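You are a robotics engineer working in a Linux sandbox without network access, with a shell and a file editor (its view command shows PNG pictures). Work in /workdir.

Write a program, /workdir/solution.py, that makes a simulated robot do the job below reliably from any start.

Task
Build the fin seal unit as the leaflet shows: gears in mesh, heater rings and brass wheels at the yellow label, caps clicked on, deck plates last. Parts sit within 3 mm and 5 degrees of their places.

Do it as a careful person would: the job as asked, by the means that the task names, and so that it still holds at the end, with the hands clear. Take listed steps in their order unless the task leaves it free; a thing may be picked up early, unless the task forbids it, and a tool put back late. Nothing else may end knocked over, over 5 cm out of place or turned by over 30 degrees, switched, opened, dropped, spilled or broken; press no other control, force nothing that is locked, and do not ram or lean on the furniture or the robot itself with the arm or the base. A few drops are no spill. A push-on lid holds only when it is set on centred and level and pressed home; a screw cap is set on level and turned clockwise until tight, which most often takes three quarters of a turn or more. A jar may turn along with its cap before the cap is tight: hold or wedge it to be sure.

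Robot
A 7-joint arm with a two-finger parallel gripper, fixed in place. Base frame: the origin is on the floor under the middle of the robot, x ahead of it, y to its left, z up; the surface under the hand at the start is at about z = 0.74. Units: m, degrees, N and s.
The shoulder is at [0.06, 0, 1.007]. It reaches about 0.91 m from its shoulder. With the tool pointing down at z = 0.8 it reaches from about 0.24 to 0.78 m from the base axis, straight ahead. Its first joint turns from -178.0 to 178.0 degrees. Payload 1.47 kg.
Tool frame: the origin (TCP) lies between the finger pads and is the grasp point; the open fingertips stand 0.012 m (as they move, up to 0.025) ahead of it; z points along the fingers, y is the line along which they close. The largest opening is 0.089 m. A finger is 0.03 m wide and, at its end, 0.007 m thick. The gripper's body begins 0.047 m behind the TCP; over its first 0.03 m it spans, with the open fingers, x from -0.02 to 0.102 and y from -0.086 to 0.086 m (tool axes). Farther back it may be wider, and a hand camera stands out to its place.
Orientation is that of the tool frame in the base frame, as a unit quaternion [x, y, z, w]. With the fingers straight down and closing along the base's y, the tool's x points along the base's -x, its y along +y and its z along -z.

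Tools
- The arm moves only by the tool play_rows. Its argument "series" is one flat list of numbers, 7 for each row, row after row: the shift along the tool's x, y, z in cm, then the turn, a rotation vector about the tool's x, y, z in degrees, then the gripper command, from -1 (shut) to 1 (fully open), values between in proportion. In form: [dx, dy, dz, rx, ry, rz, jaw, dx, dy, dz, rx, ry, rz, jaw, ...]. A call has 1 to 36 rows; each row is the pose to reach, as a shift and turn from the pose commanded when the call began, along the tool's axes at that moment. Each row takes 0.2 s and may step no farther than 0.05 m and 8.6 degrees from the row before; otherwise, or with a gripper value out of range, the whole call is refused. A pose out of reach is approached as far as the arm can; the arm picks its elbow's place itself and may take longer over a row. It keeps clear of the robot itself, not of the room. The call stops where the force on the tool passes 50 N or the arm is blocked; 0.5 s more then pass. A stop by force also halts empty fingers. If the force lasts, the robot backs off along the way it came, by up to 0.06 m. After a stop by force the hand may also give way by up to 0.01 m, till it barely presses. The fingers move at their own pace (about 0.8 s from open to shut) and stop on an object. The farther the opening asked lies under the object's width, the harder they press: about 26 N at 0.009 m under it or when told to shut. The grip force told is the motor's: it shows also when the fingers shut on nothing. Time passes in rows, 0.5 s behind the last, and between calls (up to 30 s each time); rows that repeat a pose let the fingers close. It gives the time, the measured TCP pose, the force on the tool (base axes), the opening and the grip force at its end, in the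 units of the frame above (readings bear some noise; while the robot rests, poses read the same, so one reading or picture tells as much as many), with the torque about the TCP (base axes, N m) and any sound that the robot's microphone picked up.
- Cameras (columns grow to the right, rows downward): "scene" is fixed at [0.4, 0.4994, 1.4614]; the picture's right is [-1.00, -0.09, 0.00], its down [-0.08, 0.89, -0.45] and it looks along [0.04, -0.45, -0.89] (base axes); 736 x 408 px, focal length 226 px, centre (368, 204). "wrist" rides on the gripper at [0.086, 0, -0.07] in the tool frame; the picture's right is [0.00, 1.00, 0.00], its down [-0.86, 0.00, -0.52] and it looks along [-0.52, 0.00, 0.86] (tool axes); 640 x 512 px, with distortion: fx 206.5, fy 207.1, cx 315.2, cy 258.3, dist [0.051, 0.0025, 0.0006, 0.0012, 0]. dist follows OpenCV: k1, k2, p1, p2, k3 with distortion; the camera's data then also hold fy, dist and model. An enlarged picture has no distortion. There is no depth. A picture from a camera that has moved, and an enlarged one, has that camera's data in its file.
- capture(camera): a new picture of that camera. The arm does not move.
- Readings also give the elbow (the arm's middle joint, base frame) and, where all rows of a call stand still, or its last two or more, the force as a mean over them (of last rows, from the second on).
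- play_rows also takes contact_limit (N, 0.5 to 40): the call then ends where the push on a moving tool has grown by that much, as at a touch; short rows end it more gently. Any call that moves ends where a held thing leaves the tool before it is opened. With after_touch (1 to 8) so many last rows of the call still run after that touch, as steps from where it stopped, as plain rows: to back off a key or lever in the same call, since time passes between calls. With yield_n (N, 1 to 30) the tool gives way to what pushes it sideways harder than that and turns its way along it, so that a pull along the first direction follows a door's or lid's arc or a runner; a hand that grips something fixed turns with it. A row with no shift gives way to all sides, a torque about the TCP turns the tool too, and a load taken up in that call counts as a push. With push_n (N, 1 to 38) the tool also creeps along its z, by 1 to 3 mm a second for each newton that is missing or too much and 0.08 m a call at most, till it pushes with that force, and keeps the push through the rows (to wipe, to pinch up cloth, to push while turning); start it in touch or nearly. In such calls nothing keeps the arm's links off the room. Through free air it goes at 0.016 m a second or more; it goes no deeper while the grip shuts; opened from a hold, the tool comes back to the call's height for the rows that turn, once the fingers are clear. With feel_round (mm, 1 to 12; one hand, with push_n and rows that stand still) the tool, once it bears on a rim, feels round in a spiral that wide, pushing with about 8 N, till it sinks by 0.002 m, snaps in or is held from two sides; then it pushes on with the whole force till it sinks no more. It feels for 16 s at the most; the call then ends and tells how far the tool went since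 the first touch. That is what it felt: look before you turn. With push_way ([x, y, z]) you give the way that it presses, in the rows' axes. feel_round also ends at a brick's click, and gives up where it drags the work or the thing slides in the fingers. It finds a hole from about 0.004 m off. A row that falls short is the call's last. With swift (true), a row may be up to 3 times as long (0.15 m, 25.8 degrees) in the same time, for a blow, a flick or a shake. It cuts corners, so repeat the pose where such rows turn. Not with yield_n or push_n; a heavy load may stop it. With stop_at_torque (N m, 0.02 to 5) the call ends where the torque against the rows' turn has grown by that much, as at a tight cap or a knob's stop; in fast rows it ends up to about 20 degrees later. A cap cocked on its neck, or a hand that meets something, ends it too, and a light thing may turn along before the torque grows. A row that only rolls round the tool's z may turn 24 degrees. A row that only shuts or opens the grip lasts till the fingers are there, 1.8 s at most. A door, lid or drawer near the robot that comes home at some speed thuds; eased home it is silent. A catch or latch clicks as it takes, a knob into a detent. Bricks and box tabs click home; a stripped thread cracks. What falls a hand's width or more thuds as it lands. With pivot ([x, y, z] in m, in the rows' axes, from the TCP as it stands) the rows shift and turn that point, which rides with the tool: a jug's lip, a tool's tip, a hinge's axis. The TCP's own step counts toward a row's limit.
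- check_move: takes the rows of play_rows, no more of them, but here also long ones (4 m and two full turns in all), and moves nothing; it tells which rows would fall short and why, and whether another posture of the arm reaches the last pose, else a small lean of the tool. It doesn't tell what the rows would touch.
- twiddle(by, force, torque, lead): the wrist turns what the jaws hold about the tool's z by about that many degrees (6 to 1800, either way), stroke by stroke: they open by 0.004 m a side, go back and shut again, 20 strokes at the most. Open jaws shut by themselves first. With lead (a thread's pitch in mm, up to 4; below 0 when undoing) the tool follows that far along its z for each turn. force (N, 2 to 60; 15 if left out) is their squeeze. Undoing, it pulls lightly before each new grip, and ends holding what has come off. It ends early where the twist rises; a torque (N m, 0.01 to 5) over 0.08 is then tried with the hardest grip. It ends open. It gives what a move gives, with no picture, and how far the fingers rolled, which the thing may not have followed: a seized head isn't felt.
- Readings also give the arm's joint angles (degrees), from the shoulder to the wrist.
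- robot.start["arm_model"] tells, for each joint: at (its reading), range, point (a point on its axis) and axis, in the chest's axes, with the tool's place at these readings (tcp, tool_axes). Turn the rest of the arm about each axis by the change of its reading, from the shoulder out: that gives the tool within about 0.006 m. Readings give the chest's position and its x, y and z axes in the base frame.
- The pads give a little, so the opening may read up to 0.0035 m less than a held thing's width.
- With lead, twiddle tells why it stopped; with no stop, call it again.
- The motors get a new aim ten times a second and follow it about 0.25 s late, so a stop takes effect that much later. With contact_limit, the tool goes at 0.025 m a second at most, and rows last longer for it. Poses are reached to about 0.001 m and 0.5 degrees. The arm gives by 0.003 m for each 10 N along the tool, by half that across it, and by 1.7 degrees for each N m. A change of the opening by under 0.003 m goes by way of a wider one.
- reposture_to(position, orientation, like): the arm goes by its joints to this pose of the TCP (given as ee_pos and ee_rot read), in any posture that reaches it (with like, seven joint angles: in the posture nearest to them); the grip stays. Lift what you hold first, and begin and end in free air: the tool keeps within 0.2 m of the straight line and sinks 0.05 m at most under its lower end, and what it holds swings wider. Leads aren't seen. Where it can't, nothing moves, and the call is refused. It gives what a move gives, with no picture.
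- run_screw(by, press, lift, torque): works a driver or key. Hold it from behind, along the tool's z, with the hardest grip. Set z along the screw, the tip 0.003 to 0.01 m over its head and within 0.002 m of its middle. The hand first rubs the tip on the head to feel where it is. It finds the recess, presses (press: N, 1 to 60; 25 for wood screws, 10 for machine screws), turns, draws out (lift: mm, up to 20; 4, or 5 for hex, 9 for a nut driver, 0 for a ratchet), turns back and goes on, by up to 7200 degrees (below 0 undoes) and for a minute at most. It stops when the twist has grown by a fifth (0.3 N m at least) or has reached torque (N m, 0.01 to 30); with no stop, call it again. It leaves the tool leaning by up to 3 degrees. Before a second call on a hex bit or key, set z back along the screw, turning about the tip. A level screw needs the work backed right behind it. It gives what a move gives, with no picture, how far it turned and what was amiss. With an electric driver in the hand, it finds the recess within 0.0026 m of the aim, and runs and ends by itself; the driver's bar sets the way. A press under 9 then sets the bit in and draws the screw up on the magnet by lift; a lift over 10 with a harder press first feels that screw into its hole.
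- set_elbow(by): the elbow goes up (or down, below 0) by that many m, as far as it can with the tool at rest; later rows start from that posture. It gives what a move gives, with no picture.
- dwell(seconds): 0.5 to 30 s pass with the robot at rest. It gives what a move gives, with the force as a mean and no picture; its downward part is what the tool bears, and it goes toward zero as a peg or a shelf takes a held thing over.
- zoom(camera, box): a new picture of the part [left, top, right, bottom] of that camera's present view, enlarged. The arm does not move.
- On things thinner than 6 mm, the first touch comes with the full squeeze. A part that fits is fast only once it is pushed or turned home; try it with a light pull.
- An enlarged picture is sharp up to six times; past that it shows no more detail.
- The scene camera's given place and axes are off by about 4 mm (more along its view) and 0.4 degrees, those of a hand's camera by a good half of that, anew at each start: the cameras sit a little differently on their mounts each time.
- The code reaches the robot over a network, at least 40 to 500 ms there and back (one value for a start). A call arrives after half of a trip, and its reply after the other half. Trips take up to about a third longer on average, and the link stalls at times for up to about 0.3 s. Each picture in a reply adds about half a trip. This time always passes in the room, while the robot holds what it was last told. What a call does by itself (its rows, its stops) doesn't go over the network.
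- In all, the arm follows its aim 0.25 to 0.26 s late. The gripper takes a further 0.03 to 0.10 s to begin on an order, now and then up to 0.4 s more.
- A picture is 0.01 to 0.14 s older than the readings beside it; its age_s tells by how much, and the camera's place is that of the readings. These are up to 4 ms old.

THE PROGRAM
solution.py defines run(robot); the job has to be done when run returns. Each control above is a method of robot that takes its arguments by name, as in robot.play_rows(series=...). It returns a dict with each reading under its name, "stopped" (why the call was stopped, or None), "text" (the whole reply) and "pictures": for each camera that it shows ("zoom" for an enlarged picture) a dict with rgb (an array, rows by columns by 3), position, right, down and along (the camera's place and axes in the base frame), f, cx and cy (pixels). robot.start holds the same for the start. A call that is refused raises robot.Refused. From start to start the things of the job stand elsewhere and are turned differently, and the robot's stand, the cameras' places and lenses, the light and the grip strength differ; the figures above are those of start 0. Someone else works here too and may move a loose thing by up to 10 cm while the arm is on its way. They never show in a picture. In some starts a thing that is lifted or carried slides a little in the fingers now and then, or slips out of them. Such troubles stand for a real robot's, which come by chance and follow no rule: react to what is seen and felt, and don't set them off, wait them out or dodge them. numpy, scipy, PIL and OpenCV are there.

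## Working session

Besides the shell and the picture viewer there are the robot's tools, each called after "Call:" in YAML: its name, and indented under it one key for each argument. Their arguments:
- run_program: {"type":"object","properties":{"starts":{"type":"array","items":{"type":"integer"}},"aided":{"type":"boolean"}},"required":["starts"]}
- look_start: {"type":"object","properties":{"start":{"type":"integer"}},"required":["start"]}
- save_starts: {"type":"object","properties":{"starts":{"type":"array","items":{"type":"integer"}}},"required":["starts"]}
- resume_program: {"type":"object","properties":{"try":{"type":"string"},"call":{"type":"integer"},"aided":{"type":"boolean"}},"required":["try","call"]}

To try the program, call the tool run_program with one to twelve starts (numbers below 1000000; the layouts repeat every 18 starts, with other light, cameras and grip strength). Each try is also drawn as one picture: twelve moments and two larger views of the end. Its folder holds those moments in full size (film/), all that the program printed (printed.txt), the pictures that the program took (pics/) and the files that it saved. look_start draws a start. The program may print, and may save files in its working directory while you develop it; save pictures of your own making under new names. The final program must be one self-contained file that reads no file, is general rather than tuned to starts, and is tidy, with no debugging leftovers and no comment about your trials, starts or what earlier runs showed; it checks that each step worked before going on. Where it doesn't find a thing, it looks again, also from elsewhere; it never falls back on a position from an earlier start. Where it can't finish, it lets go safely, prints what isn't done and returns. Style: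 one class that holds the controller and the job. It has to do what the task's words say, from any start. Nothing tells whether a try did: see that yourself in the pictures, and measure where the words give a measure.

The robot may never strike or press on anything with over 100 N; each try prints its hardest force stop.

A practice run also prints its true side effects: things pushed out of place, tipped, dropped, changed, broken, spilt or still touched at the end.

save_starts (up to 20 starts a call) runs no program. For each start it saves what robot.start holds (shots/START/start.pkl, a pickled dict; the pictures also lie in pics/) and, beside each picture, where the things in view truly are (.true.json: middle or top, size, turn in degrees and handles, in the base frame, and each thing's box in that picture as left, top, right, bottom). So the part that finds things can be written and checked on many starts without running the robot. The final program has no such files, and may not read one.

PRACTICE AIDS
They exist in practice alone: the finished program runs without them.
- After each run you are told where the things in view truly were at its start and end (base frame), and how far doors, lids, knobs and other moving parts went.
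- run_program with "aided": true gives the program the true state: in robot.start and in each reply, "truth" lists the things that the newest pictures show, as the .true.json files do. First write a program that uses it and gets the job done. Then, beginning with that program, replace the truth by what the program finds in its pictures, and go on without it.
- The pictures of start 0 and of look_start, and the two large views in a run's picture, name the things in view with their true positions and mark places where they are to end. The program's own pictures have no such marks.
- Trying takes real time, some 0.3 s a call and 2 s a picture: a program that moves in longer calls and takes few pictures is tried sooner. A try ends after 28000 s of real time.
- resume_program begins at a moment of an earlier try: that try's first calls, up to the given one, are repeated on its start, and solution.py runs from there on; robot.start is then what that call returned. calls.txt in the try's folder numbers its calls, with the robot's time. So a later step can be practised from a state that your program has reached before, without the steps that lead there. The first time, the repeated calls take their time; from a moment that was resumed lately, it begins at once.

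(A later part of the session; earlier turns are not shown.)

```bash
cd /workdir; sed -n 940,1400p dev/src.py
```

```text
        """The pose from which the hand's camera sees the point that far above the picture's middle."""
        rot = self.downward(heading, tilt)
        sight = self.eye_axes.T @ [0, -above, np.sqrt(1 - above ** 2)]
        return self.in_reach(Frame(point - rot.apply(self.eye + distance * sight), rot))

    def measure_base(self):
        """Views the base from all sides. The first time, that also gives the table and the camera's seat."""
        views, bearing, first = [], self.polar(self.base.pos)[1], not self.mount.any()
        for turn, tilt in ((140, 0), (70, 28), (0, 0), (-70, 28), (-140, 0)):
            self.travel(self.overlook(self.base.pos + 0.04 * UP, bearing + turn, tilt, 0.27))
            views.append(self.look(self.span("base", self.base, 0.015), 230 if self.held else 290))
        turned = [Frame(self.base.pos, self.spin(t) * self.base.rot) for t in np.arange(-3, 3.1, 0.5)]
        matches = [self.best_match(view, "base", turned, self.grid(14 * MM, MM)) for view in views]
        # A camera that sits a little aside on its mount sees the base off by the same shift from every side.
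        terms = np.vstack([np.c_[np.eye(2), view["axes"][:2, :2].T * -first] for view in views])
        x, y, *aside = np.linalg.lstsq(terms, np.ravel([match.pos[:2] for match in matches]), rcond=None)[0]
        self.mount[3:5] += aside
        frame = self.flat((x, y), np.median([self.wrap(self.yaw(match.rot) - self.yaw(self.base.rot))
                                             for match in matches]) + self.yaw(self.base.rot))
        for ranges in ((5, 4, 3), (3, 2, 1.5, 1, 1)):
            frame, share = self.fit(views, "base", frame, (0.01, 0.01, 0.01 * first, 0, 0, 3),
                                    np.multiply(ranges, MM), calibrate=first)
        self.note("calibrated", share, frame.pos * 1000, self.yaw(frame.rot), np.degrees(self.mount[:3]), self.mount[3:] * 1000)  #D
        if share > 0.5:
            self.base, self.table = frame, frame.pos[2]
        elif first:
            self.mount = np.zeros(6)
        return share > 0.5

    def locate_base(self):
        """Measures the base where it is thought to be; if it is not there, searches for it."""
        if self.base is not None and self.measure_base():
            return
        views = self.survey(with_base=True)
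        if self.base is None or not self.measure_base():
            raise RuntimeError("the base was not found")
        # The camera's seat is known now, so the same pictures give truer places.
        self.loose = [part for part in self.loose if part.get("stray")]
        self.digest(views)

    # ---------------------------------------------------------------- finding a part that lies anyhow

    def silhouette(self, view, points, margin):
        """A mask of the picture over a convex thing."""
        mask = np.zeros(view["rgb"].shape[:2], np.float32)
        hull = cv2.convexHull(np.clip(self.project(view, points), -9999, 9999).astype(np.int32))
        cv2.fillConvexPoly(mask, hull, 1)
        return cv2.polylines(mask, [hull], True, 1, int(1 + 2 * margin * view["f"] / 0.3))

    @staticmethod
    def broad(mask, radius):
        """Those parts of a mask that a disc of that radius fits into."""
        mask = cv2.morphologyEx(mask.astype(np.uint8), cv2.MORPH_CLOSE, np.ones((5, 5), np.uint8))
        core = cv2.distanceTransform(mask, cv2.DIST_L2, 5) > radius
        return cv2.distanceTransform(np.uint8(~core), cv2.DIST_L2, 5) < 1.2 * radius

    def prisms(self, things):
        """The name and the corners of each prism of the things; the base's plate comes first."""
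        return [(name, self.place(frame, np.vstack([outline[:, :3] + z * UP for z in heights])))
                for name, frame in things for outline, *heights in self.solids(name, 4 * MM)]

    def idler_map(self, view, maps, things):
        """The idler has the table's colour: it shows against the base, and elsewhere by its many edges."""
        tan, prisms = np.maximum(maps["table"], maps["idler"]), self.prisms(things)
        inside = cv2.erode(np.float32(tan > 0.3), np.ones((7, 7)))
        rough = np.sqrt(view["slopes"][..., 0] + view["slopes"][..., 2]) * inside
        for _, points in prisms:
            rough *= 1 - self.silhouette(view, points, 5 * MM)
        rough = self.ramp(cv2.GaussianBlur(rough, (0, 0), 2.5 * MM * view["f"] / 0.3), 0.008, 0.02)
        return np.maximum(rough, tan * self.silhouette(view, prisms[0][1], 0))

    def evidence(self, view, name, things):
        """For each pixel, how much it speaks for a part of that kind that is none of the known things."""
        maps = self.colours(view["rgb"], self.past_hand(view) > 0.5, 0.3 / view["f"])
        like, shiny = self.idler_map(view, maps, things) if name == "idler" else maps[name], name in SHINY
        matrix = self.camera(view) @ self.plane(self.map_corner, MAP_STEP, self.table)
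        explained = 1 - cv2.warpPerspective(self.tabletop, matrix, like.shape[::-1])
        if len(self.leaflet):
            explained = np.maximum(explained, self.silhouette(view, self.leaflet, 6 * MM))
        if shiny and KINDS[name].band:
            explained = np.maximum(explained, self.broad(like > 0.4, 0.02 * view["f"] / 0.3))
        for thing, points in self.prisms(things)[1:]:
            mask = self.silhouette(view, points, 1.5 * MM)
            on_top = np.pi * (KINDS[name].radius * view["f"] / 0.22) ** 2 if thing == "deck plate" else 0
            if thing == "steel gear" and shiny:
                explained = np.maximum(explained, mask * cv2.dilate(maps[thing], np.ones((5, 5))))
            elif thing == name or shiny or (maps[name] * mask).sum() > max(0.2 * mask.sum(), on_top):
                explained = np.maximum(explained, mask)
        against = 0.15 if shiny else 0.3 + 0.5 * np.maximum(maps["table"], maps["base"])
        view["evidence"], view["seen"] = (like * (1 - explained) - against * (maps["seen"] - like)), maps["seen"]
        view["depth"] = self.depth(view, np.vstack([self.shell(*thing, 2 * MM) for thing in things]))

    def depth(self, view, points):
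        """For each pixel, how far off the nearest of the points is."""
        depth, away = np.ones(view["rgb"].shape[:2], np.float32), (points - view["position"]) @ view["axes"][2]
        col, row = np.clip(self.project(view, points).round(), 0, np.subtract(depth.shape[::-1], 1)).astype(int).T
        np.minimum.at(depth, (row, col), away)
        return cv2.erode(depth, np.ones((int(0.01 * view["f"]) | 1,) * 2, np.uint8))

    def pattern(self, name):
        """A part's coloured points and its edges, about its middle.

        An edge is a point, its direction, the normals of its two sides and whether it is sharp.
        """
        kind = KINDS[name]
        spacing, top = min(kind.radius / 4, 0.009), kind.floor or kind.height
        points, edges = self.surface(name, spacing).copy(), []

        def add(line, one, other, sharp=1):
            edges.append(np.hstack([line, 0 * line[:, :3] + one, 0 * line[:, :3] + other, 0 * line[:, :1] + sharp]))

        for outline, low, high in self.solids(name, spacing)[bool(kind.teeth):]:
            out = np.cross(outline[:, 3:], UP)
            for z, normal in ((high, UP), (low, -UP))[:2 - bool(low)]:
                add(outline + [0, 0, z, 0, 0, 0], out, normal)
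            for z in np.linspace(low, high, 5)[1:4] if kind.band else ():
                add(np.c_[outline[:, :3] + z * UP, 0 * out + UP],
                    *(self.spin(turn / len(out)).apply(out) for turn in (-180, 180)), sharp=0)
        for z, normal in ((top, UP), (0, -UP)):
            for turn, side in itertools.product(range(kind.teeth), (-1, 1)):
                flank = np.array([[kind.radius - 2.1 * MM, side * 1.5 * MM, z], [1, -0.2 * side, 0]])
                add(self.spin(360 * turn / kind.teeth).apply(flank).reshape(1, 6), normal, normal)
            for x in () if kind.band else (-PIN[0], PIN[0]):
                add(self.circle(x, HOLE_Y, z, HOLE_RADIUS, 20), normal, normal)
        if kind.band:
            for radius in kind.rims[1:]:
                add(self.circle(0, 0, kind.height, radius, 16), UP, UP)
            for radius in kind.rims[1:] or (BORE,):
                add(self.circle(0, 0, 0, radius, 16), -UP, -UP)
            radius = np.hypot(points[:, 0], points[:, 1])
            points[:, :2] *= np.minimum((kind.root or 1) / (radius[:, None] + 1e-9), 1)
            covered = (points[:, 2] == kind.floor) & (points[:, 5] > 0) & (radius < kind.grip / 2)
            points = points[(points[:, 5] == 0) | (radius >= kind.band[0]) & (radius <= kind.band[1] + MM) & ~covered]
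        edges = np.vstack(edges)
        points[:, 2] -= top / 2
        edges[:, 2] -= top / 2
        return points.astype(np.float32), edges.astype(np.float32), top / 2

    def agreement(self, views, pattern, places, turns):
        """For each of many poses, how well the pictures show the part's colour and its edges there."""
        (points, edges, half), colour, outline = pattern, 0.0, 0.0
        for view in views:
            camera = self.camera(view)
            matrix = (camera[:, :3] @ turns).transpose(0, 2, 1).astype(np.float32)
            origin = (places @ camera[:, :3].T + camera[:, 3])[:, None].astype(np.float32)
            eye = np.einsum("nij,ni->nj", turns, view["position"] - places).astype(np.float32)
            eye /= np.linalg.norm(eye, axis=1, keepdims=True)
            highest = np.where(eye[:, 2:] > -0.3, 1, half + 0.1 * MM)
            seen = points[:, :3] @ matrix + origin
            facing = np.maximum(eye @ points[:, 3:].T, 0) * (points[:, 2] < highest)
            uv = seen[..., :2] / seen[..., 2:]
            facing *= seen[..., 2] < self.sample(view["depth"], uv) + 5 * MM
            colour += (self.sample(view["evidence"], uv) * facing).mean(1) / 0.28
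            seen, way = edges[:, :3] @ matrix + origin, edges[:, 3:6] @ matrix
            uv = seen[..., :2] / seen[..., 2:]
            x, y = np.moveaxis(way[..., :2] - uv * way[..., 2:], 2, 0)
            one, other = eye @ edges[:, 6:9].T, eye @ edges[:, 9:12].T
            shown = (np.maximum(one, other) > 0) & (np.minimum(one, other) < edges[:, 12]) & (edges[:, 2] < highest)
            xx, xy, yy = np.moveaxis(self.sample(view["soft"], uv), 2, 0)
            along = np.maximum((xx * x * x + 2 * xy * x * y + yy * y * y) / (x * x + y * y + 1e-9), 0)
            across, along = np.sqrt(np.maximum(xx + yy - along, 0)), np.sqrt(along)
            outline += ((across - along) / (across + along + 0.02) * shown).sum(1) / (shown.sum(1) + 1e-9)
        return colour / len(views), outline / len(views)

    def find_pose(self, views, name, places):
        """The part's best pose near any of the places: tries many at random, then betters the best step by step."""
        pattern, random = self.pattern(name), np.random.default_rng(0)
        points, _, half = pattern
        levers = np.sqrt((points[:, :3] ** 2).sum(1, keepdims=True) - points[:, :3] ** 2).max(0)
        angles = random.uniform([-180, -25, -180], [180, 25, 180], (len(places), 3))
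        turns = Rotation.from_euler("ZYX", angles, degrees=True).as_matrix()

        def sunk(places, turns):
            spots = places[:, None] + points[:, :3] @ turns.transpose(0, 2, 1)
            inside = (spots[..., 2] < self.on_map(self.relief, spots) - 2 * MM).mean(1)
            return 50 * np.maximum(self.table - spots[..., 2].min(1) - MM, 0) + 2 * np.maximum(inside - 0.05, 0)

        def rated(places, turns):
            colour, outline = self.agreement(views, pattern, places, turns)
            return 0.6 * colour + outline - sunk(places, turns)

        def bettered(places, turns, count, largest, smallest):
            for step, size in enumerate(np.geomspace(largest, smallest, 6)):
                for view in views:
                    blur = np.clip(0.5 * size, 0.3 * MM, 1.2 * MM) * view["f"] / 0.3
                    view["soft"] = cv2.GaussianBlur(view["slopes"], (0, 0), blur)
                if step == 0:
                    best = np.argsort(-rated(places, turns))[:count]
                    places, turns = places[best], turns[best]
                noise = random.normal(0, size, (count, 60, 6)) * random.random((count, 60, 1))
                noise[:, 0] = 0
                spins = Rotation.from_rotvec((noise[..., 3:] / levers).reshape(-1, 3)).as_matrix()
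                places, turns = (places[:, None] + noise[..., :3]).reshape(-1, 3), np.repeat(turns, 60, 0) @ spins
                best = rated(places, turns).reshape(count, 60).argmax(1) + 60 * np.arange(count)
                places, turns = places[best], turns[best]
            order = np.argsort(-rated(places, turns))
            return places[order], turns[order]

        places, turns = bettered(places, turns, 24, 6 * MM, 2 * MM)
        rolls = np.c_[180 * random.integers(2, size=4000), random.uniform(-180, 180, 4000)]
        near = places[0] + random.normal(0, KINDS[name].height / 3, (4000, 3))
        rolled = bettered(near, turns[0] @ Rotation.from_euler("ZX", rolls, degrees=True).as_matrix(),
                          24, 4 * MM, 1.5 * MM)
        yaws = np.degrees(np.arctan2(turns[0, 1, 0], turns[0, 0, 0])) + rolls[:1000, 0] + rolls[:1000, 1] / 40
        level = bettered(near[:1000] * [1, 1, 0] + (self.table + half) * UP, self.spin(yaws[:, None]).as_matrix(),
                         6, 3 * MM, 1.5 * MM)
        places, turns = (np.vstack([a[:4], b[:7], c[:3]]) for a, b, c in zip((places, turns), rolled, level))
        # One face is easily taken for the other, so each pose is also tried turned over and a thickness aside.
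        places = np.vstack([places + side * 2 * half * turns[:, :, 2] for side in (0, 0, -1, 1)])
        places, turns = bettered(places, np.vstack([turns] + [turns * [1, -1, -1]] * 3), 44, 3.5 * MM, MM)
        places, turns = bettered(places, turns, 6, MM, 0.25 * MM)
        colour, outline = self.agreement(views, pattern, places[:1], turns[:1])
        frame = Frame(places[0] - turns[0] @ (half * UP), Rotation.from_matrix(turns[0]))
        self.last = sunk(places[:1], turns[:1])[0]  #D
        return frame, float(colour[0]), float(outline[0] - sunk(places[:1], turns[:1])[0])

    def votes(self, views, name, cells):
        """For each point in the room, how well the pictures that show it agree on the part's colour there."""
        total, count = 0.0, 0.0
        for view in views:
            uv, blur = self.project(view, cells), 0.5 * min(KINDS[name].radius, 0.025) * view["f"] / 0.3
            total += np.sqrt(self.sample(cv2.GaussianBlur(np.maximum(view["evidence"], 0), (0, 0), blur), uv))
            count += self.sample(view["seen"], uv)
        return total / np.maximum(count, min(len(views), 3))

    def any_lying(self, views, name, centre, half, expected):
        """The parts of that kind within half of the centre. One that is not upright on the table is a stray.

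        expected holds other sightings there: they may bear out a match, or lie hidden under it.
        """
        kind, found = KINDS[name], []
        cells = np.array([self.grid(half, 5 * MM) + np.r_[centre[:2], self.table + z]
                          for z in np.arange(5, 100, 5) * MM])
        for _ in range(4):
            votes = self.votes(views, name, cells)
            if votes.max() < 0.3 - self.leniency:
                break
            peak = cells[np.unravel_index(votes.argmax(), votes.shape)]
            odds = (votes ** 6 * (np.linalg.norm(cells - peak, axis=2) < 0.03 + kind.radius)).ravel()
            places = np.random.default_rng(0).choice(cells.reshape(-1, 3), 5000, p=odds / odds.sum())
            frame, colour, outline = self.find_pose(views, name, places)
            if name in REVERSIBLE and frame.rot.apply(UP)[2] < 0:
                frame = self.chain(frame, Frame(kind.height * UP, self.downward(0)))
            part = {"name": name, "frame": self.squared(name, frame), "score": min(1.6 * outline + 0.2 * colour, 1)}
            part["stray"] = (self.lean(frame.rot) > (12 if kind.band else 4)
                             or abs(frame.pos[2] - self.table) > 4 * MM)
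            self.note("lying", name, votes.max(), colour, outline, self.middle(part) * 1000, "lean", self.lean(frame.rot), part["stray"], "sunk", self.last)  #D
            part["c"], part["o"], part["v"] = colour, outline, votes.max()  #D
            if self.is_credible(part, colour, outline, found, expected):
                found.append(part)
            for view in views:
                for points in (self.shell(name, frame), self.circle(*peak, 6 * MM)[:, :3]):
                    view["evidence"] = np.minimum(view["evidence"], 1 - self.silhouette(view, points, 2 * MM))
        return [part if part["stray"] else dict(part, frame=self.flat(self.middle(part), self.yaw(part["frame"].rot)))
                for part in found]

    def is_credible(self, part, colour, outline, found, expected):
        """Whether a match is clear enough, and is neither found already nor another thing of the same shape."""
        def coincides(others, within):
            return any(np.linalg.norm(self.middle(part) - self.middle(other)) < within for other in others)

        known = [{"name": name, "frame": frame} for name, frame in self.things()[1:]]
        if coincides(found, 0.015) or colour <= 0.2 and coincides(known, 8 * MM):
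            return False
        if outline > 0.25 and coincides(expected, 5 * MM):
            return True
        least = 0.28 + 0.07 * (part["name"] in SHINY) - 0.1 * colour if colour > 0.2 else 0.5
        return outline > least - self.leniency and (
            outline + 0.6 * colour > 0.7 or self.is_borne(part, found + expected))

    def is_borne(self, part, others):
        """Whether the part rests on the table or on something else."""
        shell = self.shell(part["name"], part["frame"])
        things = self.things() + [(other["name"], other["frame"]) for other in others]
        gap = cKDTree(np.vstack([self.shell(*thing) for thing in things])).query(shell)[0].min()
        return min(gap, shell[:, 2].min() - self.table) < 6 * MM

    def squared(self, name, frame):
        """A round part on the table lies on a face or squarely on its side: the frame, set right to that."""
        lean, axis = self.lean(frame.rot), np.cross(UP, frame.rot.apply(UP))
        off, lowest = self.wrap(lean, 90), self.shell(name, frame)[:, 2].min()
        if not KINDS[name].band or lean < 45 or abs(off) > 10 or lowest > self.table + 3 * MM:
            return frame
        return self.turned(frame, self.place(frame, KINDS[name].height / 2 * UP), -off * axis / np.linalg.norm(axis))

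    def middle(self, part):
        return self.place(part["frame"], KINDS[part["name"]].height / 2 * UP)

    def hunt(self, name, point, half=0.16):
        """Looks at a place from four sides and maps it anew; gives the parts of that kind, however they lie."""
        centre, views = np.r_[point[:2], self.table + 0.03], []
        self.opening = FULL_OPENING
        for turn in np.array([135, 45, -45, -135]) * np.copysign(1, self.wrist_turn(self.aim)):
            self.travel(self.overlook(centre, self.polar(centre)[1] + turn, 0, 0.24 + 0.5 * half, 0.1))
            views.append(self.look(self.circle(*centre, half + 0.01)[:, :3], 330))
        former = [part for part in self.loose
                  if part["name"] == name and np.linalg.norm(self.middle(part)[:2] - centre[:2]) < half - 0.02]
        for part in former:
            self.forget(part)
        plain = [part for view in views for part in self.round_parts(view, centre, half) if part["score"] > 0.7]
        self.remember([part for part in plain if part["name"] != name])
        self.weigh(views, name)
        plain = [part for part in plain if part["name"] == name]
        found = self.any_lying(views, name, centre, half, former + plain)
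        self.loose = [part for part in self.loose + plain
                      if all(np.linalg.norm(self.middle(part) - self.middle(new)) > 0.015 for new in found)]
        self.remember(found + [part for part in former if any(self.lies_on(new, part) for new in found)])
        return found

    def lies_on(self, upper, lower):
        """Whether one part lies on top of another, and so hides it."""
        rise = self.middle(upper)[2] - self.middle(lower)[2]
        return (not lower.get("stray") and rise > 0.7 * KINDS[lower["name"]].height
                and self.covers(lower["name"], lower["frame"], self.middle(upper)))

    def weigh(self, views, name):
        """Marks in each view what may be a part of that kind other than those that are known for sure."""
        unsure = [part["frame"] for part in self.loose if part["score"] < 0.7]
        things = [thing for thing in self.things() if not any(thing[1] is frame for frame in unsure)]
        for view in views:
            self.evidence(view, name, things)
        self.relief = self.heights([thing for thing in things if thing[1].pos[2] < self.table + 0.04])

    def heights(self, things):
        """A map of how high the things stand, shrunk a little at their sides."""
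        points = np.vstack([self.shell(*thing, 2 * MM) for thing in things])
        relief = np.full((MAP_SIZE, MAP_SIZE), self.table, np.float32)
        col, row = np.clip(((points[:, :2] - self.map_corner) / MAP_STEP).round(), 0, MAP_SIZE - 1).astype(int).T
        np.maximum.at(relief, (row, col), points[:, 2])
        return cv2.erode(relief, np.ones((3, 3), np.uint8))

    def suspects(self, views, name):
        """The places on the table where a sweep shows the part's colour though no part is known there."""
        self.weigh(views, name)
        cells = self.map_cells(self.table + 0.011)
        votes = np.max([self.votes(views[i:i + 2], name, cells) for i in range(len(views) - 1)], axis=0)
        votes *= cv2.erode(self.tabletop, np.ones((7, 7), np.uint8))
        peaks = (votes == cv2.dilate(votes, np.ones((41, 41), np.uint8))) & (votes > 0.35)
        self.note("suspects", np.c_[votes[peaks], cells[peaks] * 1000])  #D
        return cells[peaks][np.argsort(-votes[peaks])]

    # ---------------------------------------------------------------- picking

    def seat(self, slot):
        return self.chain(self.base, Frame(np.r_[slot.xy, slot.z], self.spin(slot.turn)))

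    def grasp(self, name, frame, heading, tilt=0.0):
        """The tool's pose for taking the part, the fingertips' lowest corner just over its floor."""
        kind, lean = KINDS[name], np.radians(tilt)
        point = self.place(frame, [0, np.mean(RAIL_Y) if name == "deck plate" else 0, 0])
        tip = point + (kind.floor + 3.2 * MM + 0.015 * np.sin(lean)) * UP
        if tilt:
            tip += self.spin(heading).apply([0.0105 * np.cos(lean), 0, 0])
        rot = self.downward(heading, tilt)
        return Frame(tip - self.fingertip(kind.grip) * rot.apply(UP), rot)

    def rate(self, tool, opening, obstacles):
        """How good a pose is to come down to: room for the hand, then an easy posture."""
        turn, room = abs(self.wrist_turn(tool)), np.minimum(self.clearances(tool, opening, obstacles), 0.008)
        return (0.6 * room.min() + 0.4 * room.mean() - (turn > WRIST_TURN)
                - 1e-5 * abs(turn - 90) - 3e-6 * abs(self.wrist_turn(tool) - self.wrist_turn(self.aim)))

    def failed_at(self, point):
        """The tool's poses in the attempts that failed at this place."""
        return [tool for place, tool in self.failures if np.linalg.norm(place[:2] - point[:2]) < 0.015]

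    def choose_grasp(self, part):
        """The heading and tilt for taking a part; the hand leans only for what lies far out."""
        name, frame = part["name"], part["frame"]
        bearing = self.polar(frame.pos)[1]
        if name == "deck plate":
            ways = [(self.yaw(frame.rot) + turn, 0) for turn in (0, 180)]
        else:
            ways = [(bearing + turn, 0) for turn in range(-160, 161, 10)]
            ways += [(bearing + turn, tilt) for turn in range(-30, 31, 10) for tilt in (20, 30, 40, 50)]
        obstacles, opening = self.obstacles(part), KINDS[name].grip + 0.012
        tried = [self.yaw(tool.rot) for tool in self.failed_at(frame.pos)]

        def rating(way):
            (heading, tilt), tool = way, self.grasp(name, frame, *way)
            spare = min(self.spare_reach(tool), self.spare_reach(self.lifted(tool, 0.06)))
            lack = 30 * min(spare, 0) + 0.5 * min(spare - 0.01, 0) * (tilt > 0)
            return (self.rate(tool, opening, obstacles) + lack - 0.006 * (tilt > 0) - 5e-5 * tilt
                    - 0.002 * sum(abs(self.wrap(heading - before)) < 45 for before in tried))

        self.note("grasp way", np.array(max(ways, key=rating)) - [bearing, 0], "rating", 1000 * max(map(rating, ways)), "r", self.polar(frame.pos)[0])  #D
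        return max(ways, key=rating)

    def sight(self, frame, half, lowest_row=400):
        """Looks round a place; gives the parts that lie there."""
        view = self.look(self.place(frame, self.circle(0, 0, 0.01, half)[:, :3]), lowest_row)
        found = self.round_parts(view, frame.pos, half)
        if half > PLATE_HALF[0] + 0.02:
            corner, size = frame.pos[:2] - 0.28, int(0.56 / MAP_STEP)
            maps = self.top_view(view, corner, size, MAP_STEP, self.table + 0.01)
            found += self.plates([view], maps["deck plate"], corner)
        self.note("sight", [(p["name"][:5], round(p["score"], 2), *np.round(p["frame"].pos[:2] * 1000).astype(int).tolist()) for p in found])  #D
        return found

    def searches(self, name):
        """Looks for a missing part ever farther afield, pausing after each look."""
        yield
        if self.failures:
            yield self.hunt(name, self.base.pos)
        for _ in range(2):
            views = self.survey()
            yield
            for point in self.suspects(views, name)[:3]:
                yield self.hunt(name, point, 0.16 if name == "deck plate" else 0.09)

    def find(self, name):
        """The part of that kind to take next, a stray before all others. Any that is missing is looked for."""
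        def rank(part):
            return part["score"] - 0.1 * len(self.failed_at(self.middle(part)))

        def is_sure(part):
            return part["score"] > 0.6 and (part.get("stray", False) or len(self.failed_at(self.middle(part))) < 2)

        needed = sum(slot.name == name for slot in SLOTS[len(self.done):])
        for _ in self.searches(name):
            parts = [part for part in self.loose if part["name"] == name]
            if sum(map(is_sure, parts)) >= needed or any(part.get("stray") and rank(part) > 0.65 for part in parts):
                break
        if not parts:
            self.leniency = min(self.leniency + 0.04, 0.1)
            raise RuntimeError(f"no {name} was found")
        return max(sorted(parts, key=rank)[-needed:], key=lambda part: rank(part) + 0.5 * part.get("stray", False))

    def approach(self, part):
        """Brings the hand over the part and sees whether it still lies there; gives it as now seen."""
        name, self.focus = part["name"], part["frame"].pos
        self.opening = FULL_OPENING
        self.travel(self.raised(self.grasp(name, part["frame"], *self.choose_grasp(part))))
        found = self.sight(part["frame"], 0.18 if name == "deck plate" else 0.125)
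        self.forget(part)
        self.remember(found)
        same = [other for other in self.loose if other["name"] == name and not other.get("stray") and any(
            seen["name"] == name and self.covers(name, other["frame"], seen["frame"].pos) for seen in found)]
        if not same:
            raise RuntimeError(f"the {name} is not where it was seen")
        part = max(same, key=lambda p: p["score"] - 5 * np.linalg.norm(p["frame"].pos - self.focus))
        self.focus = part["frame"].pos
        return part

    def examine(self, part):
        """Measures a loose part in a close picture."""
        name, frame = part["name"], part["frame"]
        view = self.look(self.span(name, frame, 0.011))
        frame, share = self.measure(view, name, frame)
        self.note("measured", name, share, frame.pos * 1000, self.yaw(frame.rot), "moved", (frame.pos - part["frame"].pos) * 1000)  #D
        if share < 0.65:
            raise RuntimeError(f"the {name} does not lie as it was seen")
        if name == "cap":
            _, with_bore = self.fit([view], "spacer", frame, (0.5 * MM, 0.5 * MM, 0, 0, 0, 0), (0.7 * MM,))
            self.note("bore", with_bore - share)  #D
            if with_bore > share - 0.12:
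                raise RuntimeError("the cap lies upside down")
        part["frame"] = frame

    def pick(self, part):
        """Takes the part from the table; gives the tilt that this needed."""
```

```bash
cd /workdir; sed -n 1400,1700p dev/src.py
```

```text
        """Takes the part from the table; gives the tilt that this needed."""
        part = self.approach(part)
        name, kind = part["name"], KINDS[part["name"]]
        heading, tilt = self.choose_grasp(part)
        tool = self.grasp(name, part["frame"], heading, tilt)
        self.travel(self.raised(tool))
        self.opening = kind.grip + 0.012
        if not self.play([self.lifted(tool, 0.04)], contact_limit=8):
            raise RuntimeError(f"something stands over the {name}")
        self.examine(part)
        if name == "deck plate":
            heading += self.wrap(self.yaw(part["frame"].rot) - heading, 180)
        tool = self.grasp(name, part["frame"], heading, tilt)
        self.settle(self.lifted(tool, 0.022), 0.8 * MM)
        if not self.rise(tool.pos[2] - self.measured().pos[2], contact_limit=6):
            raise RuntimeError(f"the fingers met something beside the {name}")
        self.close_on(part, tool, kind.grip)
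        return tilt

    def close_on(self, part, tool, width):
        """Shuts the fingers on the part and makes sure that they have it."""
        self.set_fingers(0.0)
        self.note("gripped", self.state["width"], self.state["grasp_force"], self.state["wrist_force"], self.state["moment"], self.local(self.measured(), tool.pos) * 1000)  #D
        if abs(self.state["width"] - width + MM) > 3 * MM:
            raise RuntimeError(f"the {part['name']} is not between the fingers")
        meant = self.chain(self.invert(tool), part["frame"])
        x, _, z = self.local(self.measured(), part["frame"].pos)
        hold = Frame(np.array([x, meant.pos[1], z]), meant.rot)
        self.held = Held(part["name"], hold, hold, width)
        self.forget(part)

    def fetch(self, name):
        """Gets a part of that kind upright into the hand; a stray, or one from far out, is first laid down anew."""
        part = self.find(name)
        for _ in range(8):
            if self.is_awkward(part):
                part = self.rescue(part)
            elif self.pick(part):
                part = self.put_down()
            else:
                return
        raise RuntimeError(f"the {name} could not be set upright")

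    # ---------------------------------------------------------------- picking up a stray

    def is_awkward(self, part):
        """Whether the usual grip won't do: the part is a stray or hemmed in, or that grip has failed on it."""
        name, frame = part["name"], part["frame"]
        if part.get("stray") or len(self.failed_at(self.middle(part))) > 1:
            return True
        tool = self.grasp(name, frame, *self.choose_grasp(part))
        self.note("finger room", 1000 * self.clearances(tool, KINDS[name].grip + 0.012, self.obstacles(part)))  #D
        room = self.clearances(tool, KINDS[name].grip + 0.012, self.obstacles(part))
        return room[:2].min() < 1.5 * MM or room.min() < -MM

    def pinches(self, name, frame):
        """The ways to pinch a part, in its own frame: closing direction, width and the points that bear."""
        kind = KINDS[name]
        if name == "deck plate":
            bands = ((kind.grip, np.mean(RAIL_Y), (0.01, kind.height)), (2 * PLATE_HALF[1], 0, (0, kind.floor)))
            ways = [([0, side, 0], width, [[x, y, z] for x in (-0.008, 0.008) for z in np.linspace(*zs, 3)])
                    for width, y, zs in bands for side in (-1, 1)]
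            ways += [(side * UP, kind.floor, [[x, y, kind.floor / 2] for x in (-0.008, 0.008) for y in (-0.024, -0.02)])
                     for side in (-1, 1)]
            return [(closing, width, np.add(points, [x, 0, 0]))
                    for closing, width, points in ways for x in (0, -0.025, 0.025)]
        top, up = kind.floor or kind.height, frame.rot.inv().apply(UP)
        ways = [(side * UP, top, self.circle(0, 0, top / 2, kind.radius - 3 * MM)[:, :3]) for side in (-1, 1)]
        for width, low, high in {(kind.grip, kind.floor, kind.height), (2 * kind.radius, 0, top)}:
            ways += [(self.spin(np.degrees(np.arctan2(up[1], up[0])) + turn).apply([1, 0, 0]), width,
                      np.linspace(low, high, 5)[:, None] * UP) for turn in range(0, 360, 15)]
        return ways

    def stray_poses(self, part):
        """The tool's poses that pinch the part, each with the width and with how well the pads cover it."""
        frame = part["frame"]
        for closing, width, points in self.pinches(part["name"], frame):
            y = frame.rot.apply(closing)
            if abs(y[2]) > 0.6:
                continue
            roll = Rotation.from_euler("x", -np.arcsin(y[2]))
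            for tilt in range(-30, 61, 10):
                rot = self.downward(np.degrees(np.arctan2(y[1], y[0])) + 90) * roll * Rotation.from_euler(
                    "y", tilt, degrees=True)
                seen = rot.inv().apply(self.place(frame, points))
                for aside, depth in itertools.product((-8 * MM, 0, 8 * MM), np.array([4, 7, 10, 14]) * MM):
                    tip = np.r_[seen.mean(0)[:2] + [aside, 0], seen[:, 2].min() + depth]
                    inside = np.minimum(0.015 - abs(seen[:, 0] - tip[0]), tip[2] - seen[:, 2])
                    cover = min(self.ramp(inside, 0, 6 * MM).sum() / 4, 1)
                    if cover > 0.3:
                        yield Frame(rot.apply(tip - self.fingertip(width) * UP), rot), width, cover

    def laying(self, name, hold, width):
        """The hand's best attitude for setting the part down, how far from ideal that is and the gap left under it.

        A part rights itself from a moderate lean; failing that, it is best stood squarely on its side.
        """
        kind, ups = KINDS[name], self.attitudes.inv().apply(UP)
        corners = self.hand_corners(width)
        hand = ((corners @ ups.T).min(axis=(1, 2)) - HAND_MARGINS[:, None]).min(0)
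        gap = np.maximum((self.shell(name, hold, 6 * MM) @ ups.T).min(0) - hand + MM, 0)
        upright = ups @ hold.rot.apply(UP)
        lean = np.degrees(np.arccos(np.clip(abs(upright) if name in REVERSIBLE else upright, -1, 1)))
        tipping = np.degrees(np.arctan2(min(kind.radius, 0.025), kind.floor or kind.height / 2))
        miss = np.where(lean < tipping - 10, lean, 90 + 4 * abs(lean - 90)) + 6 * gap / MM + 1000 * (gap > 6 * MM)
        miss += 1000 * (name == "deck plate") * (abs(ups @ hold.rot.apply([1, 0, 0])) > 0.1)
        best = np.argmin(miss + 5 * abs(ups[:, 0]) + 15 * abs(ups[:, 1]))
        return self.attitudes[best], miss[best], gap[best]

    def choose_pinch(self, part):
        """A pose and width for taking a stray, if any: room for the hand, a sure grip, a way to set it upright."""
        name, frame = part["name"], part["frame"]
        everything = np.vstack([self.obstacles(part), self.shell(name, frame)])
        obstacles = everything[np.linalg.norm(everything - self.middle(part), axis=1) < 0.3]
        tried, rated = self.failed_at(self.middle(part)), []
        for tool, width, cover in self.stray_poses(part):
            lowest = (self.hand_corners(width) @ tool.rot.as_matrix()[2]).min(axis=(1, 2)) + tool.pos[2]
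            if (lowest - HAND_MARGINS).min() > self.table + MM and self.is_easy(tool):
                miss = self.laying(name, self.chain(self.invert(tool), frame), width)[1]
                again = sum((tool.rot * before.rot.inv()).magnitude() < np.radians(25) for before in tried)
                off_middle = abs(self.local(tool, self.middle(part))[0]) * (name == "deck plate")
                rated.append((40 * cover - np.clip(miss, 10, 200) - 0.15 * (180 - self.lean(tool.rot)) - 25 * again
                              - 300 * off_middle, tool, width))
        best = (-np.inf,)
        for rating, tool, width in sorted(rated, key=lambda way: -way[0]):
            if rating < best[0]:
                break
            room, before = min(3.5 * MM, self.wrist_room(tool, everything)), self.backed(tool, 0.03)
            for pose in (tool, self.backed(tool, 0.015), before, self.lifted(before, 0.03)):
                if rating - self.crowding(room) > best[0]:
                    room = min(room, self.clearances(pose, width + FINGER_GAP, obstacles).min())
            if rating - self.crowding(room) > best[0]:
                best = rating - self.crowding(room), room, tool, width
        if len(best) == 1 or best[1] < self.least_room(tried) or len(tried) % 4 == 3:
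            return None
        self.note("pinch", len(rated), best[0], "room", best[1] * 1000, "width", best[3], "turn", self.wrist_turn(best[2]), "x,y up", np.degrees(np.arcsin(best[2].rot.as_matrix()[2, :2])), "miss, gap", np.multiply(self.laying(name, self.chain(self.invert(best[2]), frame), best[3])[1:], [1, 1000]))  #D
        return best[2:]

    @staticmethod
    def least_room(tried):
        """The clearance at which the hand still feels its way in; it uses up its margins as attempts fail."""
        return -MM * min(1 + 1.5 * len(tried), 5)

    @staticmethod
    def crowding(room):
        return 1e4 * (3.5 * MM - room) + 8e4 * max(MM - room, 0)

    def backed(self, tool, by):
        return Frame(self.place(tool, -by * UP), tool.rot)

    def way_out(self, part, tool, width):
        """The shift, before going straight up, on which the part and the hand rub least on other things."""
        surface, obstacles = self.surface(part["name"], 3 * MM), self.obstacles(part, 2 * MM)
        obstacles = obstacles[np.linalg.norm(obstacles - tool.pos, axis=1) < 0.2]
        solid = np.hypot(surface[:, 0], surface[:, 1]) > BORE + 2 * MM
        body, tree = self.place(part["frame"], surface[solid, :3] - MM * surface[solid, 3:]), cKDTree(obstacles)

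        def rubbing(shift):
            length, upward = np.linalg.norm(shift), np.outer(range(3, 70, 3), MM * UP)
            way = np.vstack([np.linspace(shift, 0, int(length / 0.003), False), shift + upward])
            hits = np.isfinite(tree.query(body + way[:, None], distance_upper_bound=1.5 * MM)[0]).sum()
            room = min(self.clearances(Frame(tool.pos + by, tool.rot), width, obstacles[::3]).min()
                       for by in way[:-8:4])
            return hits / len(body) + 5 * length + 200 * max(-room, 0)

        return min((self.spin(self.yaw(self.base.rot) + bearing).apply([length, 0, rise]) * MM
                    for length in (0, 3, 6, 10, 15, 25, 40) for rise in (2, 2 + length / 2)
                    for bearing in range(0, 360, 30 if length else 360)), key=rubbing)

    def reach_in(self, part, tool, opening):
        """Brings the fingers gently down their own length to a pose beside the part."""
        before = self.backed(tool, 0.03)
        self.travel(self.lifted(self.raised(before), max(before.pos[2] - self.table - 0.1, 0)))
        self.opening = opening
        if not self.play([self.lifted(before, 0.03), before], contact_limit=8):
            raise RuntimeError(f"something stands over the {part['name']}")
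        self.settle(before, MM)
        self.play([Frame(self.aim.pos + tool.pos - before.pos, self.aim.rot)], contact_limit=6)
        self.note("at stray", self.local(self.measured(), tool.pos) * 1000, self.state["joint angles"])  #D
        self.look(self.span(part["name"], part["frame"], 0.02))  #D
        if np.linalg.norm(self.measured().pos - tool.pos) > 5 * MM:
            raise RuntimeError(f"the fingers met something beside the {part['name']}")

    def pushes(self, part, obstacles):
        """Ways to push a part into the open with one finger: a rating, the first pose, the opening and the shift."""
        middle, shell = self.middle(part), self.shell(part["name"], part["frame"])
        tree = cKDTree(obstacles[obstacles[:, 2] > shell[:, 2].min() + 4 * MM])

        def freedom(bearing):
            gaps = tree.query(middle + np.outer(np.linspace(0.01, PUSH, 9), self.spin(bearing).apply([1, 0, 0])))[0]
            return gaps.min() + 0.3 * min(gaps[-1], 0.03)

        for bearing in sorted(np.arange(0, 360, 15) + self.yaw(self.base.rot), key=freedom)[-8:]:
            (way, across), free = self.spin(bearing).apply(np.eye(3)[:2]), freedom(bearing)
            for turn, opening, side in itertools.product((0, 90, 180, 270), (0.0, 0.03, 0.06, FULL_OPENING), (-1, 1)):
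                rot = self.downward(bearing + turn)
                half, breadth = (0.015, 1) if turn % 180 == 0 else (0.004 + 0.0075 * (opening == 0), 2.7)
                touch = Frame(middle - way * (((middle - shell) @ way).max() + half)
                              - rot.apply([0, side * (opening / 2 + 0.004), self.fingertip(opening)]), rot)
                if abs(self.wrist_turn(touch)) > WRIST_TURN or self.spare_reach(self.lifted(touch, 0.03)) < 0:
                    continue
                for gap, aside, up in np.array(list(itertools.product((1.5, 4, 8), range(-4, 5, 2), (-2, 1, 4)))) * MM:
                    tool = Frame(touch.pos - gap * way + breadth * aside * across + up * UP, rot)
                    yield free - 0.3 * abs(aside) - 0.5 * up, tool, opening, PUSH * way

    def nudge(self, part):
        """Pushes a part that the fingers cannot get round out into the open."""
        obstacles, tried = self.obstacles(part), self.failed_at(self.middle(part))
        away = np.linalg.norm(obstacles - self.middle(part), axis=1)
        shell, close, obstacles = self.shell(part["name"], part["frame"]), obstacles[away < 0.06], obstacles[away < 0.3]
        best = (-np.inf,)
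        for rating, tool, opening, shift in sorted(self.pushes(part, obstacles), key=lambda push: -push[0]):
            rating -= 0.005 * sum(np.linalg.norm(tool.pos[:2] - before.pos[:2]) < 0.01 for before in tried)
            room = 3 * MM
            for share, points in [(0, close), (0, shell)] + [(share, obstacles) for share in (0, 0.5, 1, 0.25, 0.75)]:
                room = min(room, self.clearances(Frame(tool.pos + share * shift, tool.rot), opening, points).min())
                if room < self.least_room(tried) or rating + 4 * room <= best[0]:
                    break
            else:
                best = rating + 4 * room, tool, opening, shift
                self.last = room  #D
        if len(best) == 1:
            raise RuntimeError(f"the fingers cannot get at the {part['name']}")
        _, tool, opening, shift = best
        self.note("nudge", best[0] * 1000, "room", self.last * 1000, self.local(self.base, tool.pos) * 1000, self.yaw(tool.rot) - self.yaw(self.base.rot), opening, self.base.rot.inv().apply(shift) * 1000)  #D
        self.failures.append((self.focus, tool))
        self.reach_in(part, tool, opening)
        self.play([Frame(self.aim.pos + shift, self.aim.rot)], contact_limit=8)
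        self.look(self.span(part["name"], part["frame"], 0.06))  #D
        self.play([Frame(self.aim.pos - 0.04 * shift, self.aim.rot)])
        self.rise_clear()
        part.update(frame=Frame(part["frame"].pos + 0.8 * shift, part["frame"].rot), stray=True)
        return part

    def rescue(self, part):
        """Takes a stray from where it fell and lays it on the table, as upright as one grip allows."""
        name, self.focus = part["name"], self.middle(part)
        found = self.hunt(name, self.focus, KINDS[name].radius + 0.04) or self.hunt(name, self.focus)
        if not found:
            raise RuntimeError(f"the {name} is not where it was seen")
        part = min(found, key=lambda new: np.linalg.norm(self.middle(new) - self.focus))
        self.focus = self.middle(part)
        if not self.is_awkward(part):
            return part
        pinch = self.choose_pinch(part)
        if pinch is None:
            return self.nudge(part)
        tool, width = pinch
        shift = self.way_out(part, tool, width)
        self.reach_in(part, tool, width + FINGER_GAP)
        self.close_on(part, tool, width)
        aside = Frame(self.aim.pos + shift, self.aim.rot)
        if not self.play([aside, self.lifted(aside, max(self.table + 0.13 - aside.pos[2], 0.02))], contact_limit=15):
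            self.play([tool], contact_limit=8)
            self.held = None
            raise RuntimeError(f"the {name} is caught")
        return self.put_down()

    # ---------------------------------------------------------------- putting down

    def free_spot(self, attitude):
        """The tool's pose for laying the part in the hand on a bare place, well within reach."""
        name, hold, _, width = self.held
        room = cv2.distanceTransform(self.bare, cv2.DIST_L2, 3) * MAP_STEP
        obstacles, steep = self.obstacles(), self.lean(attitude) < 172
        tree, here = cKDTree(obstacles[:, :2]), self.polar(self.aim.pos)[1]
        turns = (0, 50, -50, 90, -90, 130, -130) if steep else (np.clip(self.wrist_turn(self.aim), -160, 160),)
        spots = []
        for radius, bearing, turn in itertools.product(np.arange(0.42, 0.7, 0.02), here + np.arange(-90, 91, 3), turns):
            rot = self.spin(bearing + turn) * attitude
            points = self.shell(name, Frame(np.zeros(3), rot * hold.rot), 0.012)
            offset = self.around(radius, bearing, self.table) - np.r_[points.mean(0)[:2], points[:, 2].min()]
            tool, rim = Frame(offset - rot.apply(hold.pos), rot), (points + offset)[:, :2]
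            gap = min(self.on_map(room, rim).min(), 0.05)
            gap = min(gap, tree.query(rim)[0].min()) if gap > 0.008 else 0
            if gap > 0.008:
                spots.append((gap - 0.02 * np.linalg.norm(tool.pos[:2] - self.aim.pos[:2])
                              - 3e-5 * abs(turn - self.wrist_turn(self.aim)), tool))
        for _, tool in sorted(spots, key=lambda spot: -spot[0]):
            if self.is_easy(tool) and self.is_easy(self.lifted(tool, 0.04)) and min(
                    self.wrist_room(tool, obstacles), *self.clearances(tool, width + 0.012, obstacles)) > 0.01:
                return tool
        raise RuntimeError("there is no free place on the table")

    def put_down(self):
        """Lays the part in the hand on a free place, as upright as can be; gives it as a loose part."""
        name, hold, _, width = self.held
        attitude, miss, gap = self.laying(name, hold, width)
        for _ in range(3):
            tool = self.lifted(self.free_spot(attitude), gap)
            self.travel(self.raised(tool))
            self.play([self.lifted(tool, 0.06), self.lifted(tool, 0 if gap else -6 * MM)], contact_limit=4)
            frame = self.chain(self.measured(), hold)
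            self.note("put down", frame.pos * 1000, "lean", self.lean(frame.rot), "gap", gap * 1000, "left", (self.measured().pos - tool.pos) * 1000, self.state["joint angles"])  #D
            if self.measured().pos[2] < tool.pos[2] + 0.012 + 0.02 * (name == "deck plate"):
                break
            col, row = ((frame.pos[:2] - self.map_corner) / MAP_STEP).astype(int)
            self.bare[row - 10:row + 11, col - 10:col + 11] = 0
        self.let_go(self.backed(self.aim, 0.02))
        part = {"name": name, "frame": frame, "score": 1.0, "stray": miss > 10}
        if not part["stray"]:
```

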